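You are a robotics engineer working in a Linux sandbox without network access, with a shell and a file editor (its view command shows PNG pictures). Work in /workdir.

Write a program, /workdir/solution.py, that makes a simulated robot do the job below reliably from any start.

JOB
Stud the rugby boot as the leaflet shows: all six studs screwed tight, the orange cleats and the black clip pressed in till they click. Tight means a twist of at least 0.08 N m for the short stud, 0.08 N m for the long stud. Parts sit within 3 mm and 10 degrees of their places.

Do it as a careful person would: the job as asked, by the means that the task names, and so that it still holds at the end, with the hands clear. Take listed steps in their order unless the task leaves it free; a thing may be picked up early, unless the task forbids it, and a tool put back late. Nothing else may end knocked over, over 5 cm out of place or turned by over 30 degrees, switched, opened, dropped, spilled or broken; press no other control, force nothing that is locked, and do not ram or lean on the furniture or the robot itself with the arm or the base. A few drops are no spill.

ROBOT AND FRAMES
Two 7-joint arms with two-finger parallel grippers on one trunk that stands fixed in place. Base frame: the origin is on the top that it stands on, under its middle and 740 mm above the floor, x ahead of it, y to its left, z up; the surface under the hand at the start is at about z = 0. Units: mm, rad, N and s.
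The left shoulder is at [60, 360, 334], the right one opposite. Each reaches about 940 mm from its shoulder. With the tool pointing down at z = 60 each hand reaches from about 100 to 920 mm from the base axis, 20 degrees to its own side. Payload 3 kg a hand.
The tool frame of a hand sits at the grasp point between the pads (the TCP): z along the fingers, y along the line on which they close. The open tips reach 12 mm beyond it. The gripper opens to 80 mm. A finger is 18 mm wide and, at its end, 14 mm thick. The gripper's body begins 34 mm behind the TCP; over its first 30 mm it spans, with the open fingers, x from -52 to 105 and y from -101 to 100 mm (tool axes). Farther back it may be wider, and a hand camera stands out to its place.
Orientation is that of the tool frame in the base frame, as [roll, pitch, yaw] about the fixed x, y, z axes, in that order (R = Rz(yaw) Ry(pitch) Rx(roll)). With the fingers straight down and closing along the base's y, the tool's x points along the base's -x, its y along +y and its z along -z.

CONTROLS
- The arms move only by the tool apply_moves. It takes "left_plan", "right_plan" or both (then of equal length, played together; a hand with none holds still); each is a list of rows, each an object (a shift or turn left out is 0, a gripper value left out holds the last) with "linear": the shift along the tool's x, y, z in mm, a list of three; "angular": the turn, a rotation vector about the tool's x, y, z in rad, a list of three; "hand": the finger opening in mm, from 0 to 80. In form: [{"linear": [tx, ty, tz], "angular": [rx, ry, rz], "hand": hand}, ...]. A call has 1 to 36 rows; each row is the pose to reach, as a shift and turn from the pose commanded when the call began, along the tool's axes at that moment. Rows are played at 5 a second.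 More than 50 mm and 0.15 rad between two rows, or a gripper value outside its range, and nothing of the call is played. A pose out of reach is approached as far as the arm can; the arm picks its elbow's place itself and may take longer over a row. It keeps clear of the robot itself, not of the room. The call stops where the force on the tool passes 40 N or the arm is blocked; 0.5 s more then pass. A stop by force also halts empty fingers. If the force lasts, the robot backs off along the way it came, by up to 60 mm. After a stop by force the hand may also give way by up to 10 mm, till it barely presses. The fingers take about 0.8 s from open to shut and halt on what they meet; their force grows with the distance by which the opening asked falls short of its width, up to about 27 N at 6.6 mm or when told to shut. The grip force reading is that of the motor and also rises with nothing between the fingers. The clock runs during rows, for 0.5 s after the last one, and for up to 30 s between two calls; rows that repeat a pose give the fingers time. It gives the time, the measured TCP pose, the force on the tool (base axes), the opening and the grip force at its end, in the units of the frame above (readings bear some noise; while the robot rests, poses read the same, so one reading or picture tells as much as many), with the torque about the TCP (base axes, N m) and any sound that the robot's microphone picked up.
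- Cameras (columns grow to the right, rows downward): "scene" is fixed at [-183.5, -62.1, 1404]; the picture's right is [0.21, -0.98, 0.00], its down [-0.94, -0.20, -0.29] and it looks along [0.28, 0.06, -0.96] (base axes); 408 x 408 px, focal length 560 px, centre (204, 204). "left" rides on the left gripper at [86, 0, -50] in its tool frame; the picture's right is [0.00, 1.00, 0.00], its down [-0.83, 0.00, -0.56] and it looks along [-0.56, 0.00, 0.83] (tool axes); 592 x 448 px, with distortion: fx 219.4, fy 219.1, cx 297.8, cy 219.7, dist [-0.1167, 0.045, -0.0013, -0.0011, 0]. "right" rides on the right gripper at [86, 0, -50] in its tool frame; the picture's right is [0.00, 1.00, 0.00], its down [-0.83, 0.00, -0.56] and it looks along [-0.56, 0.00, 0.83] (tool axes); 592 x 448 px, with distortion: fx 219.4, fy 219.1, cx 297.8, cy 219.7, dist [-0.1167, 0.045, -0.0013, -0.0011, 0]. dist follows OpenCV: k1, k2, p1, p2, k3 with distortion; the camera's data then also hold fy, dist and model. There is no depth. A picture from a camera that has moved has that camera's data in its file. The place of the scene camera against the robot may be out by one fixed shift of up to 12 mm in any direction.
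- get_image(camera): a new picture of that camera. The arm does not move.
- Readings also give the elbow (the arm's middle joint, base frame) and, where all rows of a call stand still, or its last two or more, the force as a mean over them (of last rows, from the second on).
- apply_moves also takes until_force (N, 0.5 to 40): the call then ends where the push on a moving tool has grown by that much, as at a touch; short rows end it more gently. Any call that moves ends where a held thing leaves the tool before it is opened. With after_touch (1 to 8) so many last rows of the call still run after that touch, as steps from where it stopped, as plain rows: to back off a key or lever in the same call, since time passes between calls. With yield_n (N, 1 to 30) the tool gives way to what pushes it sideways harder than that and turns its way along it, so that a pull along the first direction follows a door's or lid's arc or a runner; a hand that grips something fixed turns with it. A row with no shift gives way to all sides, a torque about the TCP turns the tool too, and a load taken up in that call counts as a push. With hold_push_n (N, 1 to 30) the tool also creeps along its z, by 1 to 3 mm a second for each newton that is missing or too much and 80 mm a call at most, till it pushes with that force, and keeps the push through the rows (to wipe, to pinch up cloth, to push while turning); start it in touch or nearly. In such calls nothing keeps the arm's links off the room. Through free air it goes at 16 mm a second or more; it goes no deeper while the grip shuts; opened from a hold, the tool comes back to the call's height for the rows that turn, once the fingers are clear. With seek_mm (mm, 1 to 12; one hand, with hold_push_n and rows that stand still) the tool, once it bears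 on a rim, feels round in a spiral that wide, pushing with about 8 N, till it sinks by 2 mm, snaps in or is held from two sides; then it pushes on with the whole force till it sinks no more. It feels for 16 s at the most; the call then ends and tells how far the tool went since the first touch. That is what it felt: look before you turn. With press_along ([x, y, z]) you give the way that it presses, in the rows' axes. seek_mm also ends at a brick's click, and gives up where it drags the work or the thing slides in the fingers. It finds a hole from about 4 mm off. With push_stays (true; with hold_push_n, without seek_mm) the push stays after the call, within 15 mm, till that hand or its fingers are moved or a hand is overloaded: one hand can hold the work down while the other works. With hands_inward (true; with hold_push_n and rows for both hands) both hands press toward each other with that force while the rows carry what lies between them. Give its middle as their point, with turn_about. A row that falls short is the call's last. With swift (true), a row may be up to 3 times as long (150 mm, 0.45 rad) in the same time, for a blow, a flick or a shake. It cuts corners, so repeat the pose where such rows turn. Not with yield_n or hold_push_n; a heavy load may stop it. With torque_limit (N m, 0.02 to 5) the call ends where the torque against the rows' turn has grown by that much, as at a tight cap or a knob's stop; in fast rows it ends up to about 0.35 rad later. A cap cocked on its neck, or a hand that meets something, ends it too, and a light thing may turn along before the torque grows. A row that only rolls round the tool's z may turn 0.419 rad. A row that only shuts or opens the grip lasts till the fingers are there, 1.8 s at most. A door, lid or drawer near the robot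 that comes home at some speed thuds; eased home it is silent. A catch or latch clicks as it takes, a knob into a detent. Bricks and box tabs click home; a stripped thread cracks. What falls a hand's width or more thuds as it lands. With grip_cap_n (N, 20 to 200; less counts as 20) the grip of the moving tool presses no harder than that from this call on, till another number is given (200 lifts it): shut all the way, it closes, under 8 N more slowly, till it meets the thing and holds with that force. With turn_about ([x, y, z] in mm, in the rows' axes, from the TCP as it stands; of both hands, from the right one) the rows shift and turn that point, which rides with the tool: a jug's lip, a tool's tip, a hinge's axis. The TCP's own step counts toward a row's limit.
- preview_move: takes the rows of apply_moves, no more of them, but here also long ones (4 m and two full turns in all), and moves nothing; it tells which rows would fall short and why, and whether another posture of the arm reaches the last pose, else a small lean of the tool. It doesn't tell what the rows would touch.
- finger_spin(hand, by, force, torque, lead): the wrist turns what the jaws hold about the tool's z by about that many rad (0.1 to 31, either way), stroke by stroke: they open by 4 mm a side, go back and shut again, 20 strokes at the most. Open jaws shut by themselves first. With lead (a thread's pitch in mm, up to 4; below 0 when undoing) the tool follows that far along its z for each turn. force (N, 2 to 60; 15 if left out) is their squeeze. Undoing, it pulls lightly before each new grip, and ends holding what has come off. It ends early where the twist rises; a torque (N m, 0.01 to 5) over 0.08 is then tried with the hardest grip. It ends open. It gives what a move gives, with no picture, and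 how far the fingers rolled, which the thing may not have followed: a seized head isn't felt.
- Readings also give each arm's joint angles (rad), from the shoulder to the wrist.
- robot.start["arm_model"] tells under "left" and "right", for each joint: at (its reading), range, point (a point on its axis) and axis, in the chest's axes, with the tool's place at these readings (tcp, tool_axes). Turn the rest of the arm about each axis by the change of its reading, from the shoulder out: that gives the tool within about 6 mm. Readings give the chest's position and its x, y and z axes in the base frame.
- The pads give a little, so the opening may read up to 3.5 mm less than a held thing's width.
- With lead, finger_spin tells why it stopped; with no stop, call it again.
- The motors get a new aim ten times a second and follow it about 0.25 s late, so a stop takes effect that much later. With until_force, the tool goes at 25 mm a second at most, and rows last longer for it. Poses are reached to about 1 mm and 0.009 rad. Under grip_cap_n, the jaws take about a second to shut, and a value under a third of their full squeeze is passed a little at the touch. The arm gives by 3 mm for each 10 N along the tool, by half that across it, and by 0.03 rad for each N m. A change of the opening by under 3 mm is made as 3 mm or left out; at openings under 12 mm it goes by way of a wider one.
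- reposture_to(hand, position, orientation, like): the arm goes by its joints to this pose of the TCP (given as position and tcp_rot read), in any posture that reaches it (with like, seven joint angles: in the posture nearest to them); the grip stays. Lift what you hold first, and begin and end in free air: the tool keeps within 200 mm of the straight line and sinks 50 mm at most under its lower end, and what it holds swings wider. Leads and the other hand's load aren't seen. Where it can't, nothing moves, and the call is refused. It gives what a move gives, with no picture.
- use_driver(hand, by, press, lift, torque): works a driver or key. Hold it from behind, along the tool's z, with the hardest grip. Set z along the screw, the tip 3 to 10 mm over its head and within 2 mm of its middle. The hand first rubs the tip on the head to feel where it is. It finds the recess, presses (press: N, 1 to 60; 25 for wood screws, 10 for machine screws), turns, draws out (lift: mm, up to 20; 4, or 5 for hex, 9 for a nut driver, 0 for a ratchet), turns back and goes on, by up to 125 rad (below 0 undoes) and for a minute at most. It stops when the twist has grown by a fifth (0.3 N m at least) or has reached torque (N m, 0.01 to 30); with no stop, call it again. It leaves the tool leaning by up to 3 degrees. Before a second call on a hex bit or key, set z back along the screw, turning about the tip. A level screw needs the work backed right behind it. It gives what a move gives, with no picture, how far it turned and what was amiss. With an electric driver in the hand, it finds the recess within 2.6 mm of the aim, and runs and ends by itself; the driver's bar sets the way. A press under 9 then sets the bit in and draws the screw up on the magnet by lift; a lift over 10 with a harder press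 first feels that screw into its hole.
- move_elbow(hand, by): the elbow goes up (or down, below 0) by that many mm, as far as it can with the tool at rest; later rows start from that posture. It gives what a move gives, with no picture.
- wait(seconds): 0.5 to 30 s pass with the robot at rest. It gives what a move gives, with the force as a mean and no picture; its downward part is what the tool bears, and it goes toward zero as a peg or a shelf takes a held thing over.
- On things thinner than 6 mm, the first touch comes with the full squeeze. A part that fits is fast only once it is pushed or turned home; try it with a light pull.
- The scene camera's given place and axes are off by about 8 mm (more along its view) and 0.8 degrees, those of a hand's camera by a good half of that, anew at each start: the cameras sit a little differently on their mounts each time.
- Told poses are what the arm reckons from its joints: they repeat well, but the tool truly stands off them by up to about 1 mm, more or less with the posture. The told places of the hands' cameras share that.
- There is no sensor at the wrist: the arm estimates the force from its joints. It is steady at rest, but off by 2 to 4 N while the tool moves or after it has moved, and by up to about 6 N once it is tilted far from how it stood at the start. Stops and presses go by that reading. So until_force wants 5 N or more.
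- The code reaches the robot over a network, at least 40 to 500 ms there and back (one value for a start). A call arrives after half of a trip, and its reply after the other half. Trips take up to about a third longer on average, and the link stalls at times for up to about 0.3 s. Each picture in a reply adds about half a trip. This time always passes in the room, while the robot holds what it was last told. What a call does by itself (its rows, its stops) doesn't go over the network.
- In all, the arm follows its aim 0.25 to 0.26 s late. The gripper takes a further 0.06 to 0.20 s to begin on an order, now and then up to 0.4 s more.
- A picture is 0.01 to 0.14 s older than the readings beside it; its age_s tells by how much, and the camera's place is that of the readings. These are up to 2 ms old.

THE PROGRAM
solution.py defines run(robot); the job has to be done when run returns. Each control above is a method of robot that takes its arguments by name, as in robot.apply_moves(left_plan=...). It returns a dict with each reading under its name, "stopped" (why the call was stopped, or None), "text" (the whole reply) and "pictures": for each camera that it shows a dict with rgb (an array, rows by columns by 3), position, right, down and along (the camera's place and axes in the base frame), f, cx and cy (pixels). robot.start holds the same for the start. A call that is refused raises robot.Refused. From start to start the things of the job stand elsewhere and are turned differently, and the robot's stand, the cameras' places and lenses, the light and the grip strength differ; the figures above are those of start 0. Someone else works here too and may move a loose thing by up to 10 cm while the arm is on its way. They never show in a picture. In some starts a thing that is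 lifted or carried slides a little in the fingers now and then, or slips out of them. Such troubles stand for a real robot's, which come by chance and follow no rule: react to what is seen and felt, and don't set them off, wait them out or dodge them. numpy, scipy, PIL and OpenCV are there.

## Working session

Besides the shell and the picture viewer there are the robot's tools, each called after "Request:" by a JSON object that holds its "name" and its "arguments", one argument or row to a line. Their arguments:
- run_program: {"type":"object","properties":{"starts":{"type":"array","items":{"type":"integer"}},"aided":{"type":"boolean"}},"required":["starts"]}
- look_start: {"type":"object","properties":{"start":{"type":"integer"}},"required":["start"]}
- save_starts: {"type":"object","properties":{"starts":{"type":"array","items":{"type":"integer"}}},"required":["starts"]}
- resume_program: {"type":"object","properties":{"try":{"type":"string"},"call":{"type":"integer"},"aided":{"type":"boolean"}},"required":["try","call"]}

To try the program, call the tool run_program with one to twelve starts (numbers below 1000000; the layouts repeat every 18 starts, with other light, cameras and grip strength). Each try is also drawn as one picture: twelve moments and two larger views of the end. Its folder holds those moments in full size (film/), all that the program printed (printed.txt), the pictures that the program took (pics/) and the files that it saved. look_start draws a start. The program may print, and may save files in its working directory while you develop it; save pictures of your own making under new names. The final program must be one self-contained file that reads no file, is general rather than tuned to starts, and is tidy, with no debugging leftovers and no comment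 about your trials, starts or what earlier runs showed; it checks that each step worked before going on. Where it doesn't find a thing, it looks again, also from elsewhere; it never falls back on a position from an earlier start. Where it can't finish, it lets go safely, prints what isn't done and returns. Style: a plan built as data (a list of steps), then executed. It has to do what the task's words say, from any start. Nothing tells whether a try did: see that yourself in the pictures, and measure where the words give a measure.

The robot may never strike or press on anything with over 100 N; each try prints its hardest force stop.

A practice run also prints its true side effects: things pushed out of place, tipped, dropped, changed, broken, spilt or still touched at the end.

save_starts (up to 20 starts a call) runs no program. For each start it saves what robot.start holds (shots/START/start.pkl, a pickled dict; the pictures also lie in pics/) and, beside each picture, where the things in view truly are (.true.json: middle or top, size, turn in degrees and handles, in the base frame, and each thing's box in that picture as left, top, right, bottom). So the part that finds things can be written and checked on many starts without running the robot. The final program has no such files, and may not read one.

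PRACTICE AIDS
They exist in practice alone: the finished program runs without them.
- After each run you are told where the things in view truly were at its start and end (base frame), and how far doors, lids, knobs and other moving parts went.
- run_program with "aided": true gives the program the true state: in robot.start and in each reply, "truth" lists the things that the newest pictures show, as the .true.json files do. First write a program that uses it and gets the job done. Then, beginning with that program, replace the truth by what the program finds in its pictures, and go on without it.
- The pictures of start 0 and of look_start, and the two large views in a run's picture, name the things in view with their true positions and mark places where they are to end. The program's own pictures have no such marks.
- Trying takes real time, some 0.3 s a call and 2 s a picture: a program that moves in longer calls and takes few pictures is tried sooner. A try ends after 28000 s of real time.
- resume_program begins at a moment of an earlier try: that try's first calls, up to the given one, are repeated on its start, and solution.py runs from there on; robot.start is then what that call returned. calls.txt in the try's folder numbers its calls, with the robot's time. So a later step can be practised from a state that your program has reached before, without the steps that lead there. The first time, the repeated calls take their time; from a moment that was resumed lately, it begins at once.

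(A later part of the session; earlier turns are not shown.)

```bash
cd /workdir/dev; wc -l src/*.py; ls /workdir /workdir/dev; cat src/00_head.py src/10_geom.py src/20_kin.py
```

```text
   23 src/00_head.py
  109 src/10_geom.py
  108 src/20_kin.py
  180 src/30_motion.py
   74 src/40_view.py
  111 src/45_boot.py
   85 src/50_parts.py
   68 src/60_scene.py
  111 src/62_find.py
   92 src/63_match.py
  182 src/65_plan.py
   59 src/70_rig.py
  132 src/75_look.py
  154 src/80_handle.py
  192 src/85_fit.py
   52 src/90_job.py
 1732 total
/workdir:
dev
m0.png
m1.png
m2.png
pics
runs
shots
solution.py
start0
v.png
v2.png

/workdir/dev:
b1.py
ba1.py
bak
base.py
build.sh
cam.py
clipset.pkl
dbg.py
e.py
e0r.npy
e_cleat.py
e_data.py
e_full.py
e_geo.py
e_hand.py
e_hand2.py
e_jig.py
e_leaf.py
e_leaf2.py
e_leaf3.py
e_part.py
e_probe.py
e_r.py
e_state.py
e_survey.py
ex.py
fit.sh
fix023.pkl
inhand.py
kin.py
layouts.py
lg.sh
lib.py
log.py
mkset.py
mont.py
offl.py
res.sh
set.pkl
sol.py
src
stubs.py
sub.py
t1.py
t2.py
t_block.py
t_block2.py
t_boot.py
t_clip.py
t_clip2.py
t_clip3.py
t_find.py
t_grip.py
t_match.py
t_x.py
th.py
tr.sh
truthrig.py
"""Stud the rugby boot: two long studs, four short studs, four cleats, then the clip.

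Studs and cleats lie on their sides. One hand pinches a part at its foot, the other takes it over
along its axis and fits it from above. Units are mm, rad and N, in the robot's base frame.
"""
from dataclasses import dataclass, field, replace
from functools import cache, partial
from itertools import islice

import cv2
import numpy as np
from scipy import ndimage
from scipy.optimize import least_squares, minimize
from scipy.spatial import ConvexHull
from scipy.spatial.transform import Rotation

SIDES = ("left", "right")
UP = np.array([0.0, 0.0, 1.0])


class Trouble(Exception):
    """A step did not work; the message says what was seen or felt."""


# ---------------------------------------------------------------- geometry

def vec(*values):
    return np.array(values, float)


def norm(v):
    return np.linalg.norm(v, axis=-1)


def unit(v):
    return v / norm(v)[..., None]


def combinations(*values):
    return [v.ravel() for v in np.meshgrid(*values)]


def wrap(angle, middle=0.0):
    return (angle - middle + np.pi) % (2 * np.pi) - np.pi + middle


def turn(axis, angle):
    """Rotation matrices about the x (0), y (1) or z (2) axis."""
    angle = np.asarray(angle, float)
    i, j = (axis + 1) % 3, (axis + 2) % 3
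    R = np.zeros(angle.shape + (3, 3))
    R[..., axis, axis] = 1
    R[..., i, i] = R[..., j, j] = np.cos(angle)
    R[..., j, i] = np.sin(angle)
    R[..., i, j] = -R[..., j, i]
    return R


def exp_rot(w):
    w = np.asarray(w, float)
    return Rotation.from_rotvec(w.reshape(-1, 3)).as_matrix().reshape(w.shape + (3,))


def log_rot(R):
    return Rotation.from_matrix(R.reshape(-1, 3, 3)).as_rotvec().reshape(R.shape[:-1])


def inv(R):
    return np.swapaxes(R, -1, -2)


def apply(R, v):
    return (R @ np.asarray(v, float)[..., None])[..., 0]


def frame(z, x):
    """The axes whose z is given and whose x lies nearest to the given one."""
    z = unit(np.asarray(z, float))
    x = unit(x - z * np.dot(x, z))
    return np.stack([x, np.cross(z, x), z], 1)


def tool(yaw, pitch=0.0, roll=0.0):
    """Fingers down; at yaw 0 they close along y and the camera is on the robot's side."""
    return turn(2, yaw) @ turn(1, np.pi) @ turn(1, pitch) @ turn(0, roll)


def heading(v):
    return np.arctan2(v[..., 1], v[..., 0])


def box(centre, half, R=np.eye(3)):
    """A box as five rows: its three axes (as columns), its centre and its half sizes."""
    centre = np.asarray(centre, float)
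    out = np.empty(np.broadcast_shapes(centre.shape[:-1], R.shape[:-2]) + (5, 3))
    out[..., :3, :], out[..., 3, :], out[..., 4, :] = R, centre, half
    return out


def span(x, y, z, R=np.eye(3)):
    """A box from its ranges along three axes."""
    lo, hi = np.transpose([x, y, z]).astype(float)
    return box((lo + hi) / 2, (hi - lo) / 2, R)


def top(b):
    return b[3, 2] + np.abs(b[2]) @ b[4]


def placed(boxes, p, R):
    """Boxes (..., k, 5, 3) of a body, put at the poses p (..., 3), R (..., 3, 3)."""
    R = R[..., None, :, :]
    return box(p[..., None, :] + apply(R, boxes[..., 3, :]), boxes[..., 4, :], R @ boxes[..., :3, :])


def box_gaps(a, b, reach=40.0):
    """Least gap, up to reach, from each box of a (..., 5, 3) to the boxes b (k, 5, 3)."""
    shape, a = a.shape[:-2], a.reshape(-1, 5, 3)
    gaps = np.full(len(a), float(reach))
    local = np.einsum("kji,nkj->nki", b[:, :3], a[:, None, 3] - b[:, 3])
    i, k = np.nonzero(norm(np.maximum(np.abs(local) - b[:, 4], 0)) < norm(a[:, 4])[:, None] + reach)
    C, t, ha, hb = inv(b[k, :3]) @ a[i, :3], local[i, k], a[i, 4], b[k, 4]
    best = np.maximum((np.abs(t) - hb - apply(np.abs(C), ha)).max(1, initial=-np.inf),
                      (np.abs(apply(inv(C), t)) - ha - apply(np.abs(inv(C)), hb)).max(1, initial=-np.inf))
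    near = best < reach
    i, C, t, ha, hb, best = (v[near] for v in (i, C, t, ha, hb, best))
    axes = np.cross(np.eye(3)[None, :, None], inv(C)[:, None]).reshape(-1, 9, 3)
    apart = np.abs(apply(axes, t)) - apply(np.abs(axes), hb) - apply(np.abs(axes @ C), ha)
    apart = np.where(norm(axes) > 0.05, apart / np.maximum(norm(axes), 0.05), -np.inf)
    np.minimum.at(gaps, i, np.maximum(best, apart.max(1)))
    return gaps.reshape(shape)


# ---------------------------------------------------------------- the robot's body

SHOULDER = {"left": vec(60, 360, 334), "right": vec(60, -360, 334)}
MIRROR = {"left": -1.0, "right": 1.0}
JOINT_LOW = vec(-2.862, -1.728, -2.862, 0.105, -2.862, -0.576, -3.648)
JOINT_HIGH = vec(2.862, 1.728, 2.862, 3.037, 2.862, 3.124, 2.077)
REST_JOINTS = vec(-0.3, -0.5, 0.0, 2.55, 0.0, 1.092, -0.75)
JOINT_ROOM = 0.06
TIP = 12.0
HAND_BODY = np.array([
    span((-24, 24), (-101, 101), (-60, -34)), span((-32, 32), (-103, 103), (-100, -52)),
    span((-52, -25), (-19, 19), (-78, -39)), box((93, 0, -60), (12, 14, 13), turn(1, -0.6)),
    box((58, 0, -76), (36, 5, 5), turn(1, -0.5)), span((-45, 45), (-45, 45), (-160, -100)),
    span((-45, 22), (-95, 95), (-138, -100))])
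TRUNK = np.array([
    *(box((0, 0, 35), (51, 22, 35), turn(2, k * np.pi / 4)) for k in range(4)), span((-100, 66), (-25, 25), (70, 108)),
    box((-50, 0, 400), (20, 20, 310), turn(1, -0.22)),
    span((-95, 135), (262, 458), (0, 140)), span((-95, 135), (-458, -262), (0, 140)),
    span((-2, 122), (298, 422), (140, 400)), span((-2, 122), (-422, -298), (140, 400))])


def finger_boxes(opening):
    """The two finger ends, then the two finger roots, in the tool frame."""
    return np.stack([box(np.multiply.outer(opening / 2 + y, vec(0, s, 0)) + vec(0, 0, z), half) for y, z, half in
                     ((7.2, 2.5, (8.8, 7.2, 9.5)), (15, -21, (10.5, 11.5, 14))) for s in (1, -1)], -3)


def chain(side, q):
    """Origin and axes of each link, and the TCP, for joint angles q (..., 7)."""
    s = MIRROR[side]
    R = [turn(2, s * q[..., 0])]
    for i in range(1, 7):
        R.append(R[-1] @ (turn(1, q[..., i]) if i % 2 else turn(2, s * q[..., i])))
    shoulder = np.broadcast_to(SHOULDER[side], q.shape[:-1] + (3,))
    elbow = shoulder + R[2] @ vec(82.5, 0, 316)
    wrist = elbow + R[3] @ vec(-82.5, 0, 384)
    tcp = wrist + R[5] @ vec(-88, 0, 207)
    return [shoulder] * 3 + [elbow, wrist, wrist, tcp], R


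def rest_pose(side):
    at, R = chain(side, REST_JOINTS)
    return at[6], R[6]


def foreign(side, things):
    """The things other than the arm's own base."""
    return things[norm(things[:, 3, :2] - SHOULDER[side][:2]) > 60]


def link_boxes(side, q):
    """Boxes round the upper arm, the elbow, the forearm and the wrist."""
    at, R = chain(side, q)
    parts = ((2, (0, 0, 200), (58, 58, 120)), (3, (0, 0, 0), (60, 112, 60)),
             (3, (-82.5, 0, 140), (58, 58, 110)), (4, (0, 0, -70), (56, 56, 120)),
             (4, (0, 85 * MIRROR[side], -70), (48, 45, 120)), (5, (-42, 0, -5), (92, 52, 56)))
    return np.stack([box(at[i] + R[i] @ vec(*c), half, R[i]) for i, c, half in parts], -3)


def track(side, q, p, R):
    """Follow tool paths p (n, m, 3), R (n, m, 3, 3) from joints q with least joint motion.

    Gives the joints along each path and the room left to the joint limits (below 0 if it fails).
    """
    q = np.array(np.broadcast_to(q, (len(p), 7)))
    joints, room = [], np.full(len(p), np.inf)
    for k in range(p.shape[1]):
        for _ in range(4):
            at, axes = chain(side, q)
            spin = np.stack([A[..., 1] if i % 2 else MIRROR[side] * A[..., 2] for i, A in enumerate(axes)], 1)
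            J = np.concatenate([np.cross(spin, at[6][:, None] - np.stack(at, 1)) / 300, spin], 2)
            skew = R[:, k] @ inv(axes[6])
            twist = (skew - inv(skew))[:, (2, 0, 1), (1, 2, 0)] / 2
            error = np.concatenate([(p[:, k] - at[6]) / 300, twist], 1)
            free = np.ones(q.shape)
            for _ in range(2):
                moving = J * free[..., None]
                step = (moving @ np.linalg.solve(inv(moving) @ moving + 1e-4 * np.eye(6), error[..., None]))[..., 0]
                free = np.where(step > 0, q < JOINT_HIGH - JOINT_ROOM, q > JOINT_LOW + JOINT_ROOM) * free
            q = np.clip(q + np.clip(step, -0.6, 0.6), JOINT_LOW + JOINT_ROOM, JOINT_HIGH - JOINT_ROOM)
        joints.append(q)
        limits = np.minimum(q - JOINT_LOW, JOINT_HIGH - q).min(1)
        room = np.minimum(room, np.where((norm(error) < 0.02) & (q[:, 3] > 0.75), limits, -1.0))
    return np.stack(joints, 1), room


def straight(p0, R0, p1, R1, u):
    """Poses at the fractions u of a straight move."""
    p = p0[..., None, :] + u[:, None] * (p1 - p0)[..., None, :]
    return p, R0[..., None, :, :] @ exp_rot(u[:, None] * log_rot(inv(R0) @ R1)[..., None, :])


def swing(side, wrist, p0, R0, p1, R1, u):
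    """Poses at the fractions u of a move round the arm's base that stays in the range of the last joint."""
    def polar(p, R, roll):
        d = p - SHOULDER[side]
        local = turn(2, -heading(d)) @ R
        lean = np.cross(-UP, local[..., 2])
        lean = lean / np.sinc(np.arccos(np.clip(-local[..., 2, 2], -1, 1)) / np.pi)[..., None]
        yaw = wrap(heading(-(exp_rot(-lean) @ local)[..., 0]), -MIRROR[side] * roll)
        return np.stack([norm(d[..., :2]), heading(d), d[..., 2], yaw, lean[..., 0], lean[..., 1]], -1)

    a, b = polar(p0, R0, wrist)[..., None, :], polar(p1, R1, REST_JOINTS[6])[..., None, :]
    r, bearing, z, yaw, lx, ly = np.moveaxis(a + u[:, None] * (b - a), -1, 0)
    p = SHOULDER[side] + np.stack([r * np.cos(bearing), r * np.sin(bearing), z], -1)
    return p, turn(2, bearing) @ exp_rot(np.stack([lx, ly, 0 * lx], -1)) @ tool(yaw)
```

```bash
cd /workdir/dev; cat src/30_motion.py src/40_view.py
```

```text
# ---------------------------------------------------------------- moving the arms

ROW_MM, ROW_RAD, ROWS_PER_CALL = 45.0, 0.14, 20
TRAVEL_Z = 200.0
HELD_PART = span((-30, 30), (-30, 30), (4, 26))


def fractions(n):
    return np.arange(1, n + 1) / n


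class Arm:
    """One arm: keeps the pose last commanded, and turns poses into rows."""

    def __init__(self, rig, side):
        self.rig, self.side = rig, side
        self.opening, self.laden = 80.0, False
        self.camera_fix = np.zeros(6)
        self.p, self.R = self.measured()

    def reading(self, name):
        return np.array(self.rig.last[f"{self.side}_{name}"], float)

    def measured(self):
        return self.reading("position"), Rotation.from_euler("xyz", self.reading("tcp_rot")).as_matrix()

    def joints(self):
        return self.reading("joint angles")

    def gap(self):
        return float(self.reading("finger_gap"))

    def push(self):
        """How hard the tool bears downward."""
        return self.reading("contact_force")[2]

    def resting(self):
        return norm(self.p - rest_pose(self.side)[0]) < 10

    def hand_boxes(self):
        return np.vstack([finger_boxes(max(self.opening, self.gap())), HAND_BODY] + [[HELD_PART]] * self.laden)

    def boxes(self):
        return np.vstack([placed(self.hand_boxes(), *self.measured()), link_boxes(self.side, self.joints())])

    def rows(self, p, R):
        """Poses as shifts and turns from the commanded one; a turn past half a circle goes on growing."""
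        turns = log_rot(self.R.T @ R)
        for before, w in zip(turns, turns[1:]):
            if norm(w - before) > np.pi:
                w *= 1 - 2 * np.pi / norm(w)
        return [{"linear": (self.R.T @ (a - self.p)).tolist(), "angular": w.tolist()} for a, w in zip(p, turns)]

    def call(self, name, **arguments):
        """A control that leaves the tool at a place of its own choosing."""
        reply = self.rig.call(name, **arguments)
        self.p, self.R = self.measured()
        return reply

    def play(self, p, R, opening=None, **options):
        """Pass through the poses, one row each; gives the last reply."""
        for k in range(0, len(p), ROWS_PER_CALL):
            rows = self.rows(p[k:k + ROWS_PER_CALL], R[k:k + ROWS_PER_CALL])
            if opening is not None:
                rows[0]["hand"] = self.opening = float(opening)
            reply = self.rig.call("apply_moves", **{f"{self.side}_plan": rows}, **options)
            self.p, self.R = p[k + len(rows) - 1], R[k + len(rows) - 1]
            if reply["stopped"] or "hold_push_n" in options or norm(self.measured()[0] - self.p) > 12:
                self.p, self.R = self.measured()
                break
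        return reply

    def line(self, p, R=None, step=ROW_MM, rest=0, **options):
        """A straight move with at most step mm to the row, and rest rows of standing still."""
        R = self.R if R is None else R
        n = int(np.ceil(max(norm(p - self.p) / step, norm(log_rot(self.R.T @ R)) / ROW_RAD, 1)))
        return self.play(*straight(self.p, self.R, p, R, np.r_[fractions(n), np.ones(rest)]), **options)

    def settle(self, p, R=None, step=ROW_MM, within=0.45, **options):
        """A straight move through free air, corrected by the readings till it is close."""
        R = self.R if R is None else R
        reply = self.line(p, R, step, **options)
        for _ in range(3):
            at, axes = self.measured()
            if reply["stopped"] or norm(at - p) > 6:
                raise Trouble(f"the {self.side} hand stopped {norm(at - p):.0f} mm short ({reply['stopped']})")
            if norm(at - p) < within and norm(log_rot(axes.T @ R)) < 0.012:
                break
            self.p, self.R = (self.p + at) / 2 if norm(self.p - at) < 0.8 else at, axes
            reply = self.line(p, R)

    def grip(self, opening):
        if abs(opening - self.opening) >= 3:
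            self.line(self.p, opening=opening)

    def routes(self, p, R, obstacles):
        """Clear routes to a pose, shortest first."""
        p0, R0, q0 = self.p, self.R, self.joints()
        hand = self.hand_boxes()
        margin = min(8.0, box_gaps(placed(hand, np.array([p0, p]), np.array([R0, R])), obstacles).min() - 0.5)
        outs, ins = (self.ways_up(a, A, hand, obstacles, margin) for a, A in ((p0, R0), (p, R)))
        corners = np.array([[p0, *a, *b[::-1], p] for a in outs for b in ins])
        corners = corners[np.argsort(norm(np.diff(corners, axis=1)).sum(1))]
        for batch in np.array_split(corners, np.arange(6, len(corners), 12)):
            ps, Rs = self.through(batch, R0, R, (3, 4, 16, 4, 3))
            q, room = track(self.side, q0, ps, Rs)
            for k in np.flatnonzero(room > 0):
                if (box_gaps(placed(hand, ps[k], Rs[k]), obstacles).min() >= margin
                        and box_gaps(link_boxes(self.side, q[k]), foreign(self.side, obstacles)).min() > 0):
                    yield self.paced(batch[k], R0, R)

    def ways_up(self, p, R, hand, obstacles, margin):
        """Pairs of corners that lead clear from a pose up to the height for travel."""
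        outward = unit((p - SHOULDER[self.side]) * vec(1, 1, 0))
        ways = [(p, p)]
        for first in (p - R[:, 2] * 50, p - R[:, 2] * 110, p + UP * 50, p + UP * 110):
            for aside in (0 * UP, outward * 70, outward * 140, vec(-70, 0, 0)):
                for z in (TRAVEL_Z, TRAVEL_Z + 110):
                    if p[2] < z - 10:
                        low = p + (first - p) * min(1, (z - p[2]) / max(first[2] - p[2], 1))
                        ways.append((low, low + aside + UP * (z - low[2])))
        ways = np.unique(np.round(ways, 6), axis=0)
        u = fractions(8)[:, None, None]
        along = np.concatenate([p + u * (ways[:, 0] - p), ways[:, 0] + u * (ways[:, 1] - ways[:, 0])])
        ways = ways[box_gaps(placed(hand, along, R), obstacles).min((0, 2)) >= margin]
        return ways[np.argsort(norm(ways[:, 0] - p) + norm(ways[:, 1] - ways[:, 0]))]

    def through(self, corners, R0, R1, counts):
        """Poses along routes (n, 6, 3): two straight legs, a swing and two straight legs."""
        A, B = (np.broadcast_to(R, (len(corners), 3, 3)) for R in (R0, R1))
        legs = straight, straight, partial(swing, self.side, self.joints()[6]), straight, straight
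        poses = [leg(corners[:, k], A if k < 3 else B, corners[:, k + 1], A if k < 2 else B, fractions(n))
                 for k, (leg, n) in enumerate(zip(legs, counts)) if n]
        return [np.concatenate(part, 1) for part in zip(*poses)]

    def paced(self, corners, R0, R1):
        """One route as rows within the robot's limits."""
        p, R = swing(self.side, self.joints()[6], corners[2], R0, corners[3], R1, np.linspace(0, 1, 41))
        counts = np.ceil(norm(np.diff(corners, axis=0)) / ROW_MM - 1e-3).astype(int)
        counts[2] = np.ceil(40 * max(norm(np.diff(p, axis=0)).max() / ROW_MM,
                                     norm(log_rot(inv(R[:-1]) @ R[1:])).max() / ROW_RAD, 1e-3))
        return [part[0] for part in self.through(corners[None], R0, R1, counts)]

    def in_reach(self, p, R):
        keep = np.unique(np.linspace(0, len(p) - 1, 36).round().astype(int))
        reply = self.rig.robot.preview_move(**{f"{self.side}_plan": self.rows(p[keep], R[keep])})
        return "fall short" not in reply["text"]

    def reach(self, p, R, onward=None, ignore=None):
        """Go to a pose by a clear route, if there is one and a further point can be reached from there."""
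        for ps, Rs in islice(self.routes(p, R, self.rig.obstacles(self, ignore)), 3):
            further = [] if onward is None else [(p + onward) / 2, onward]
            if self.in_reach(np.array([*ps, *further]), np.array([*Rs, *[R] * len(further)])):
                reply = self.play(ps, Rs)
                if not reply["stopped"] and 3 < norm(self.measured()[0] - p) < 25:
                    reply = self.line(p, R, rest=2)
                short = norm(self.measured()[0] - p)
                if reply["stopped"] or short > 6:
                    self.p, self.R = self.measured()
                    raise Trouble(f"the {self.side} hand stopped {short:.0f} mm short on its way ({reply['stopped']})")
                return True
        return False

    def travel(self, p, R, onward=None):
        """Go to a pose, if need be by way of the rest pose."""
        if not (self.reach(p, R, onward) or self.retire() and self.reach(p, R, onward)):
            raise Trouble(f"no clear route for the {self.side} hand to {np.round(p)}")

    def retire(self):
        """Go out of the other arm's way and into the usual posture; tells whether that took a move."""
        if self.resting():
            return False
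        p, R = rest_pose(self.side)
        if not self.reach(p, R):
            self.line(self.p + UP * max(TRAVEL_Z + 110 - self.p[2], 0), until_force=15)
        if not self.resting() or np.abs(self.joints() - REST_JOINTS).max() > 0.3:
            self.call("reposture_to", hand=self.side, position=p.tolist(), like=REST_JOINTS.tolist(),
                      orientation=Rotation.from_matrix(R).as_euler("xyz").tolist())
        return True


# ---------------------------------------------------------------- pictures

CAMERA_AT = vec(86, 0, -50)
CAMERA_AXES = frame(vec(-0.56, 0, 0.83), vec(0, 1, 0))


class View:
    """A hand camera's picture, with the pose of the hand that took it."""

    def __init__(self, picture, arm):
        p, R = arm.measured()
        self.side, self.rgb = arm.side, picture["rgb"].astype(np.float32)
        self.fingers = placed(arm.hand_boxes()[:4], p, R)
        self.focal, self.centre = vec(picture["f"], picture["fy"]), vec(picture["cx"], picture["cy"])
        self.dist = vec(*picture["dist"])
        self.told = p + R @ CAMERA_AT, R @ CAMERA_AXES
        self.correct(arm.camera_fix)

    def correct(self, fix):
        """Allow for the camera's shift (mm) and turn (0.01 rad) on its mount."""
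        self.p, self.R = self.told[0] + self.told[1] @ fix[:3], self.told[1] @ exp_rot(fix[3:] / 100)

    def project(self, points):
        X = (points - self.p) @ self.R
        xy = np.clip(X[..., :2] / np.maximum(X[..., 2:], 1e-3), -4, 4)
        k1, k2, p1, p2, k3 = self.dist
        r2, cross = (xy * xy).sum(-1, keepdims=True), 2 * xy.prod(-1, keepdims=True)
        bent = xy * (1 + r2 * (k1 + r2 * (k2 + r2 * k3))) + cross * vec(p1, p2) + (r2 + 2 * xy * xy) * vec(p2, p1)
        return bent * self.focal + self.centre

    def shows(self, points):
        """Whether points lie in the picture, clear of the hand itself."""
        u, v = np.moveaxis(self.project(points), -1, 0)
        inside = (u > 3) & (u < self.rgb.shape[1] - 4) & (v > 3) & (v < 0.87 * self.rgb.shape[0])
        return inside & ~hidden(self.p, points, self.fingers, 3.0)

    def sample(self, points):
        """Colours at a grid of points (rows, columns, 3)."""
        uv = self.project(points).astype(np.float32)
        return np.maximum(cv2.remap(self.rgb, uv, None, cv2.INTER_CUBIC, borderMode=cv2.BORDER_REPLICATE), 0)


def hidden(eye, points, boxes, grow=0.0):
    """Whether one of the boxes lies between the eye and each point."""
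    blocked = np.zeros(points.shape[:-1], bool)
    for b in boxes:
        start, way = (eye - b[3]) @ b[:3], (points - eye) @ b[:3] + 1e-9
        middle, half = -start / way, (b[4] + grow) / np.abs(way)
        blocked |= np.maximum((middle - half).max(-1), 0) < np.minimum((middle + half).min(-1), 1)
    return blocked


def grid(origin, R, half_x, half_y, pitch):
    """Points of the plane through origin along the x (rows) and y (columns) of R."""
    x, y = (np.arange(-round(h / pitch), round(h / pitch) + 1) * pitch for h in (half_x, half_y))
    return origin + x[:, None, None] * R[:, 0] + y[None, :, None] * R[:, 1]


def tones(rgb):
    """Brightness, redness and yellowness, all as logarithms, so that shade alters only the first."""
    r, g, b = np.moveaxis(np.log(rgb + 8), -1, 0)
    return np.stack([(r + g + b) / 3, r - g, g - b], -1)


def stadium(half_length, radius, n=32):
    """Points and outward normals of a slot's outline along y (a circle if half_length is 0)."""
    angle = (np.arange(n) + 0.5) * 2 * np.pi / n
    normals = np.stack([np.cos(angle), np.sin(angle), 0 * angle], 1)
    points = normals * radius + np.sign(normals) * vec(0, half_length, 0)
    sides = [(vec(s * radius, y, 0), vec(s, 0, 0)) for s in (1, -1)
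             for y in np.linspace(-half_length, half_length, int(half_length * 1.5))]
    return np.array([*points, *(s[0] for s in sides)]), np.array([*normals, *(s[1] for s in sides)])
```

```bash
cd /workdir/dev; cat src/45_boot.py src/50_parts.py src/60_scene.py src/62_find.py
```

```text
# ---------------------------------------------------------------- the boot

@dataclass(eq=False)
class Place:
    """A socket or slot: the part that it takes, and its mouth in the boot's frame (heel toward +y)."""
    kind: str
    at: np.ndarray


PLACES = [Place(kind, vec(*at)) for kind, at in (
    ("long stud", (20.8, 96.5, -3.9)), ("long stud", (-21.4, 96.6, -4.0)),
    ("short stud", (31.2, -29.5, 3.0)), ("short stud", (-30.0, -29.5, 3.0)),
    ("short stud", (26.6, -73.5, 3.0)), ("short stud", (-30.9, -73.4, 3.0)),
    ("cleat", (23.6, 57.3, -2.7)), ("cleat", (-23.2, 57.3, -2.7)),
    ("cleat", (-0.7, -51.5, 3.0)), ("cleat", (-4.7, -101.5, 1.3)),
    ("clip", (2.2, 12.1, 1.4)))]
MOUTHS = {"long stud": (0.0, 4.5), "short stud": (0.0, 4.5), "cleat": (4.5, 2.7), "clip": (13.3, 2.7)}
SOLE_Z = 123.0


def boot_axes(pose):
    """Origin and axes of the boot from x, y, z (mm) and roll, pitch, yaw (0.01 rad)."""
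    return pose[:3], turn(2, pose[5] / 100) @ turn(1, pose[4] / 100) @ turn(0, pose[3] / 100)


def mouth_scores(view, points, pitch):
    """For each kind of place, how much each point of a grid on the sole looks like its mouth."""
    tone = tones(view.sample(points))
    dark = (tone[..., 0] - 2 * tone[..., 2]).astype(np.float32)
    shown, scores = view.shows(points), {}
    for kind, (half_length, radius) in MOUTHS.items():
        x, y, _ = np.moveaxis(grid(np.zeros(3), np.eye(3), radius + 4, half_length + radius + 4, pitch), -1, 0)
        out = np.hypot(x, np.maximum(np.abs(y) - half_length, 0))
        pattern = np.clip((out - radius) / max(pitch, 1), -0.5, 0.5) + np.clip((out - 2.4) / max(pitch, 1), -0.5, 0.5)
        pad = [(n // 2, n // 2) for n in pattern.shape]
        score = cv2.matchTemplate(np.pad(dark, pad, "edge"), pattern.astype(np.float32), cv2.TM_CCOEFF_NORMED)
        scores[kind] = np.maximum(score, 0) ** 2 * shown
    return scores


def match_sole(views, pose, places, reach, turns, pitch):
    """The boot's pose, within reach of a guess, at which the given places show best, and how well."""
    origin, R = boot_axes(pose)
    n, spare = round(reach / pitch), round(115 / pitch)
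    points = grid(origin, R, (n + spare) * pitch, (n + spare) * pitch, pitch)
    each = [mouth_scores(view, points, pitch) for view in views]
    loose = np.ones((2 * round(2 / pitch) + 1,) * 2, np.uint8)
    scores = {kind: np.mean([cv2.GaussianBlur(cv2.dilate(s[kind], loose), None, 1) for s in each], 0) for kind in MOUTHS}
    far = norm(grid(np.zeros(3), np.eye(3), n * pitch, n * pitch, pitch)) / reach
    found = []
    for angle in turns:
        corners = np.round(apply(turn(2, angle), [place.at for place in places])[:, :2] / pitch).astype(int) + spare
        total = np.mean([scores[place.kind][i:i + 2 * n + 1, j:j + 2 * n + 1]
                         for place, (i, j) in zip(places, corners)], 0) - 0.03 * far - 0.1 * abs(angle)
        i, j = np.unravel_index(total.argmax(), total.shape)
        found.append((total[i, j], np.r_[points[i + spare, j + spare], pose[3:5], pose[5] + 100 * angle]))
    return max(found, key=lambda f: f[0])[::-1]


def trace_mouth(view, pose, place):
    """Pixels on the outline of a place's mouth, or None if it does not show clearly."""
    origin, R = boot_axes(pose)
    patch = grid(origin + R @ place.at, R, 12, 24, 0.5)
    score = mouth_scores(view, patch, 0.5)[place.kind][15:-15, 39:-39]
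    middle = patch[15:-15, 39:-39][np.unravel_index(score.argmax(), score.shape)]
    outline, normals = (v @ R.T for v in stadium(*MOUTHS[place.kind]))
    if score.max() < 0.35 or not view.shows(middle + outline).all():
        return None
    steps = np.arange(-2.0, 2.01, 0.1)
    for reach in (1.3, 0.8):
        tone = tones(view.sample(middle + outline[:, None] + normals[:, None] * steps[:, None])) * vec(1, 0, -2)
        slope = ndimage.gaussian_filter1d(tone, 2.5, axis=1, order=1)
        edge = np.maximum(slope.sum(-1), 0) if place.kind in ("cleat", "clip") else norm(slope)
        offsets = steps[(edge * (np.abs(steps) < reach)).argmax(1)]
        A = np.c_[normals @ R[:, :2], np.ones(len(normals)), (outline @ R[:, 1]) * (normals @ R[:, 0]) / 10]
        A[:, 3] *= MOUTHS[place.kind][0] > 0
        fit = least_squares(lambda x: A @ x - offsets, np.zeros(4), loss="cauchy", f_scale=0.2)
        middle = middle + R[:, :2] @ fit.x[:2]
    if np.median(np.abs(fit.fun)) > 0.3:
        return None
    along = (R[:, 1] + R[:, 0] * fit.x[3] / 10) * MOUTHS[place.kind][0] / 2
    return view.project(np.array([middle - along, middle + along]))


def fit_boot(sightings, pose, fix=None):
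    """The boot's pose, and given a first fix also the camera's mount, from (view, place, pixels)."""
    views = {view for view, _, _ in sightings} if fix is not None else ()

    def errors(x):
        origin, R = boot_axes(x[:6])
        for view in views:
            view.correct(x[6:])
        ends = [view.project(origin + (place.at + np.outer((-0.5, 0.5), (0, MOUTHS[place.kind][0], 0))) @ R.T) - uv
                for view, place, uv in sightings]
        level = np.r_[x[2] - SOLE_Z, x[3:5]] * (vec(1.2, 0.3, 0.3) if views else 0.3 if len(sightings) > 5 else 2.0)
        return np.r_[np.ravel(ends), level, (x[:6] - pose) * 0.01, x[6:] * vec(0.05, 0.05, 0.05, 0.3, 0.3, 0.3)]

    x = least_squares(errors, np.r_[pose, np.zeros(6) if fix is None else fix], loss="soft_l1", f_scale=0.5).x
    misses = np.abs(errors(x)[:4 * len(sightings)]).reshape(-1, 4).max(1, initial=0)
    return x[:6], x[6:], [sighting for sighting, miss in zip(sightings, misses) if miss < 2.0]


def sight_boot(view, pose, places):
    """Find the given places in one view, starting near a pose; gives the new pose and the sightings."""
    pose, _ = match_sole([view], pose, places, 24, np.radians(np.arange(-10, 11)), 1.0)
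    for _ in range(2):
        traces = [(view, place, trace_mouth(view, pose, place)) for place in places]
        pose, _, sightings = fit_boot([trace for trace in traces if trace[2] is not None], pose)
    return pose, sightings


# ---------------------------------------------------------------- the parts

def rings(*levels, n=16):
    """Corners of a convex piece from (z, half length along x, radius) levels."""
    angle = (np.arange(n) + 0.5) * 2 * np.pi / n
    x, y = np.cos(angle) / np.cos(np.pi / n), np.sin(angle) / np.cos(np.pi / n)
    ends = [np.stack([r * x + h * np.sign(x), r * y, z + 0 * x], 1) for z, h, r in levels]
    sides = [(u * h, s * r, z) for z, h, r in levels if h for s in (1, -1) for u in np.linspace(-0.75, 0.75, 7)]
    return np.vstack([*ends, np.reshape(sides, (-1, 3))])


@dataclass(frozen=True)
class Shape:
    """A kind of part. Its origin is the middle of its seat; z runs from its foot to its head.

    rests gives the ways in which it can lie, each as its tilt (degrees) and the height of its origin.
    """
    foot: np.ndarray
    body: tuple
    rests: dict
    foot_width: float
    grip_width: float

    @property
    def corners(self):
        return np.vstack([self.foot, *self.body])

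    @property
    def ready(self):
        """The rest from which the part can be taken for fitting."""
        return next(iter(self.rests))


def stud_shape(*head):
    body = rings((0, 0, 8.7), (1.5, 0, 8.7)), rings((1.5, 0, 8), (6, 0, 8), (10, 0, 8), n=6), rings((10, 0, 6.8), *head)
    rests = {"lying": (90, 8.0), "leaning": (41, 5.6), "upright": (0, 5.0)}
    return Shape(rings((-5, 0, 2.5), (0, 0, 2.5)), body, rests, 5, 16)


SHAPES = {
    "long stud": stud_shape((20, 0, 4.9), (21.7, 0, 3)),
    "short stud": stud_shape((15, 0, 5.2), (17, 0, 3)),
    "cleat": Shape(rings((-5, 4.5, 2.4), (0, 4.5, 2.4)), (rings((0, 6, 6), (8, 6, 5.5), (15, 4.5, 4.5)),),
                   {"lying": (95, 6.1), "upright": (0, 5.0), "inverted": (180, 15.0)}, 14, 13),
    "clip": Shape(rings((-5, 13.3, 2.4), (0, 13.3, 2.4)), (rings((0, 16.5, 10.5), (8, 16.5, 10.5), (10, 16.5, 9)),),
                  {"upright": (0, 5.0), "leaning": (31, 5.5), "lying": (90, 10.5), "inverted": (180, 10.0)}, 5, 21)}


@dataclass(eq=False)
class Part:
    """A loose part: how it rests, where its middle is, and the way that its foot points (rad)."""
    kind: str
    rest: str
    xy: np.ndarray
    yaw: float
    floor: float = 0.0
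    seen_by: str = None
    staged: bool = False
    failures: int = 0

    def pose(self):
        return resting_pose(self.kind, self.rest, self.xy, self.yaw, self.floor)

    def corners(self):
        p, R = self.pose()
        return p + SHAPES[self.kind].corners @ R.T

    def middle(self):
        return np.r_[self.xy, self.floor + 7]

    def box(self):
        R = turn(2, self.yaw)
        local = self.corners() @ R
        return box(R @ (local.max(0) + local.min(0)) / 2, np.ptp(local, axis=0) / 2, R)


def resting_pose(kind, rest, xy, yaw, floor=0.0):
    """Poses of a part at rest with its middle over xy (..., 2)."""
    tilt, height = SHAPES[kind].rests[rest]
    tilted = turn(2, -np.pi / 2) @ turn(0, np.radians(tilt))
    corners = SHAPES[kind].corners @ tilted.T
    offset = np.r_[-(corners.max(0) + corners.min(0))[:2] / 2, floor + height]
    return np.asarray(xy) @ np.eye(2, 3) + apply(turn(2, yaw), offset), turn(2, yaw) @ tilted


# ---------------------------------------------------------------- what is known of the table

TABLE = span((-200, 1000), (-1000, 1000), (-50, 0))
JIG = np.array([span((-47, 44), (-128, 128), (0, 12)), span((-28, 28), (14, 114), (12, 36)),
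                span((-40, 40), (-100, -72), (12, 86))])
BOOT = np.array([span((-43, 45), (-100, 0), (-43, 4)), span((-32, 30), (-124, -100), (-40, 3)),
                 span((-34, 34), (0, 110), (-28, 2)), span((-25, 25), (110, 123), (-60, -3)),
                 span((-31, 31), (-50, 110), (-43, -28)), span((-27, 27), (-40, 110), (-62, -43)),
                 span((-23, 23), (-10, 112), (-92, -62))])
LEAFLET_LEAN = np.radians(29)
LEAFLET = box(turn(1, LEAFLET_LEAN) @ vec(40, 0, 149), (40, 290, 150), turn(1, LEAFLET_LEAN))


@dataclass
class Scene:
    boot: np.ndarray = None
    jig: np.ndarray = None
    leaflet: tuple = None
    leaflet_slid: bool = False
    bins: list = field(default_factory=list)
    parts: list = field(default_factory=list)
    fitted: list = field(default_factory=list)
    flats: list = field(default_factory=list)

    def on_boot(self, at):
        origin, R = boot_axes(self.boot)
        return origin + R @ at

    def on_jig(self, at):
        """Where a point of the boot lies when the boot sits on its jig as it was found."""
        origin, R = boot_axes(self.jig)
        return origin + R @ at

    def mouth(self, place):
        return self.on_boot(place.at)

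    def jig_boxes(self):
        return placed(JIG, self.jig[:3] * vec(1, 1, 0), turn(2, self.jig[5] / 100))

    def floor(self, xy):
        """The height of what a part lies on at this point."""
        under = [b for b in (self.jig_boxes()[0], *self.flats) if (np.abs((xy - b[3, :2]) @ b[:2, :2]) < b[4, :2] - 1).all()]
        return max(map(top, under), default=0.0)

    def tall_things(self):
        """Boxes round all that a hand's body could meet, but for the table."""
        things = [TRUNK, np.reshape(self.bins, (-1, 5, 3))]
        if self.leaflet is not None:
            things.append(placed(LEAFLET[None], *self.leaflet))
        if self.boot is not None:
            heads = [box(place.at + UP * 11, (10, 13, 11)) for place in self.fitted]
            things.append(placed(np.array([*BOOT, *heads]), *boot_axes(self.boot)))
            things.append(self.jig_boxes())
        return np.vstack(things)

    def solids(self):
        return np.array([*self.tall_things(), *self.flats])

    def things(self, but=None):
        return np.array([*self.solids(), *(part.box() for part in self.parts if part is not but)])

    def open_spots(self, but):
        """Points of the bare table round the boot."""
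        x, y = combinations(np.arange(150, self.jig[0] + 120, 25), self.jig[1] + np.arange(-350, 351, 25))
        gaps = box_gaps(box(np.c_[x, y, 0 * x + 10], (20, 20, 10)), self.things(but))
        return np.c_[x, y][gaps > 12]


# ---------------------------------------------------------------- finding things on the table

COARSE = 2.0
HOLDER_HEIGHT, SHEET_HEIGHT, BIN_HEIGHT = 16.0, 4.0, 135.0


def blurred(image, mm, pitch):
    return cv2.GaussianBlur(image.astype(np.float32), None, mm / pitch)


def likeness(kind, colour):
    """For colours relative to the table's: about 0 on the table, lit or shaded, and about 1 on a kind of thing."""
    r, g, b = np.moveaxis(colour, -1, 0)
    grey = (r + g + b) / 3 + 1e-6
    neutral = (b - r) / grey / 0.3
    return {"long stud": (r - g - 2.5 * np.maximum(g - b, 0)) / grey / 1.7,
            "cleat": np.min([(r - b) / 1.3, (g - b) / 0.35, (r - g) / 0.5], 0) / grey,
            "clip": np.minimum((1 - grey) / 0.7, 1.2 * neutral),
            "short stud": (neutral + 1.5 * np.maximum(grey - 1, 0)) * (r < 1.25 * g),
            "flat": neutral * (g < 1.15 * b), "bin": (g - b) / grey * (r < 1.4 * g)}[kind]


def locate_leaflet(views, boot):
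    """Middle of the leaflet's foot edge and its axes: the leaning plane on which the views agree best."""
    def axes(x):
        return boot[:3] * vec(1, 1, 0) + vec(x[0], 0, 0), turn(2, x[1] / 100)

    def disagreement(x, pitch):
        foot, R = axes(x)
        face = R @ turn(1, LEAFLET_LEAN - np.pi / 2)
        points = grid(foot + 75 * face[:, 0], face, 65, 170, pitch)
        prints = []
        for view in views:
            shade = tones(view.sample(points))[..., 0]
            shade = ndimage.gaussian_filter(shade, 0.8) - ndimage.gaussian_filter(shade, 4)
            prints.append(np.tanh(6 * shade) * view.shows(points))
        power = np.square(prints).sum()
        return (power - np.square(np.sum(prints, 0)).sum()) / power

    guess = min(((reach, angle) for reach in range(100, 260, 6) for angle in range(-16, 17, 4)),
                key=lambda x: disagreement(x, 5.0))
    fit = minimize(disagreement, guess, (2.5,), "Nelder-Mead",
                   options={"initial_simplex": guess + np.eye(3, 2) * 2.5, "xatol": 0.2, "fatol": 1})
    return axes(fit.x), -fit.fun


class TableMap:
    """The table's top as seen in several views, in colours relative to its own."""

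    def __init__(self, views, scene):
        self.points = grid(vec(scene.jig[0] / 2 + 125, scene.jig[1], 0), np.eye(3), scene.jig[0] / 2 + 125, 560, COARSE)
        screens = np.array([thing for thing in replace(scene, bins=[]).tall_things() if top(thing) > 20])
        self.layers = []
        for view in views:
            shown = view.shows(self.points + 8 * UP) & ~hidden(view.p, self.points + 8 * UP, screens, 4.0)
            weight = shown * (view.p[2] / norm(self.points - view.p) ** 2 * 300) ** 3
            if weight.any():
                table = np.median(view.sample(self.points)[weight > 0.2 * weight.max()], 0)
                self.layers.append((view, table + 4, weight))
        self.seen = sum(weight for _, _, weight in self.layers) > 0

    def likeness(self, kind, *heights):
        """How much an upright thing over each point looks like the kind at all of these heights."""
        each = [np.min([likeness(kind, (view.sample(self.points + z * UP) + 4) / table) for z in heights], 0)
                for view, table, _ in self.layers]
        return np.average(each, 0, [weight + 1e-9 for _, _, weight in self.layers]) * self.seen

    def covered(self, boxes, grow):
        inside = [(np.abs((self.points - b[3]) @ b[:3]) < b[4] + grow)[..., :2].all(-1) for b in boxes]
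        return np.any([np.zeros_like(self.seen), *inside], 0)

    def blocks(self, mask, height):
        """Boxes round the large, solid patches of a mask; height is a function of their area."""
        mask = ndimage.binary_opening(ndimage.binary_fill_holes(mask), np.hypot(*np.mgrid[-9:10, -9:10]) < 9.5)
        labels, count = ndimage.label(mask)
        for patch in (self.points[labels == k + 1, :2] for k in range(count)):
            centre, size, angle = cv2.minAreaRect(patch.astype(np.float32))
            if len(patch) * COARSE ** 2 > 0.6 * np.prod(size):
                z = height(np.prod(size)) / 2
                yield box((*centre, z), (size[0] / 2 + 1, size[1] / 2 + 1, z), turn(2, np.radians(angle)))

    def bins(self):
        return [box(b[3], b[4] + vec(12, 12, 0), b[:3])
                for b in self.blocks(blurred(self.likeness("bin", 0), 6, COARSE) > 0.3, lambda area: BIN_HEIGHT)]

    def flats(self, scene):
        grey = blurred(self.likeness("flat", 0, HOLDER_HEIGHT), 1, COARSE) * ~self.covered(scene.jig_boxes(), 3)
        level = max(np.median(grey[grey > 0.4]) / 2, 0.3) if (grey > 0.4).any() else 0.4
        return list(self.blocks(grey > level, lambda area: HOLDER_HEIGHT if 8000 < area < 17000 else SHEET_HEIGHT))

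    def parts(self, scene, least):
        """The loose parts that show at least so well, most distinct first, with rough poses."""
        found = []
        plain = ~self.covered([*scene.jig_boxes(), *scene.flats], 4)
        for kind, size in (("long stud", 4), ("cleat", 4), ("clip", 7), ("short stud", 4)):
            like = np.clip(self.likeness(kind, 8), -0.3, 1.3)
            if kind in ("clip", "short stud"):
                like = np.minimum(like, self.likeness("flat", 8) * 1.5)
                around = blurred(like * plain * self.seen, 30, COARSE) / (blurred(plain * self.seen, 30, COARSE) + 1e-3)
                like = (like - np.maximum(around, 0)) * plain * self.seen
            peaks = blurred(like, size, COARSE) * ~self.covered(scene.bins, 0)
            for i, j in np.argwhere((peaks > least) & (peaks == ndimage.maximum_filter(peaks, 3 * size - 1))):
                near = norm(self.points - self.points[i, j]) < 4.5 * size
                xy, weights = self.points[near, :2], np.maximum(like[near] - peaks[i, j] / 2, 1e-6)
                axis = np.linalg.eigh(np.cov(xy.T, aweights=weights))[1][:, int("stud" in kind)]
                part = Part(kind, SHAPES[kind].ready, np.average(xy, 0, weights), heading(axis))
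                if not any(box_gaps(part.box(), other.box()[None]) < -6 for _, other in found):
                    found.append((peaks[i, j], replace(part, floor=scene.floor(part.xy))))
        return [part for _, part in sorted(found, key=lambda f: -f[0])]
```

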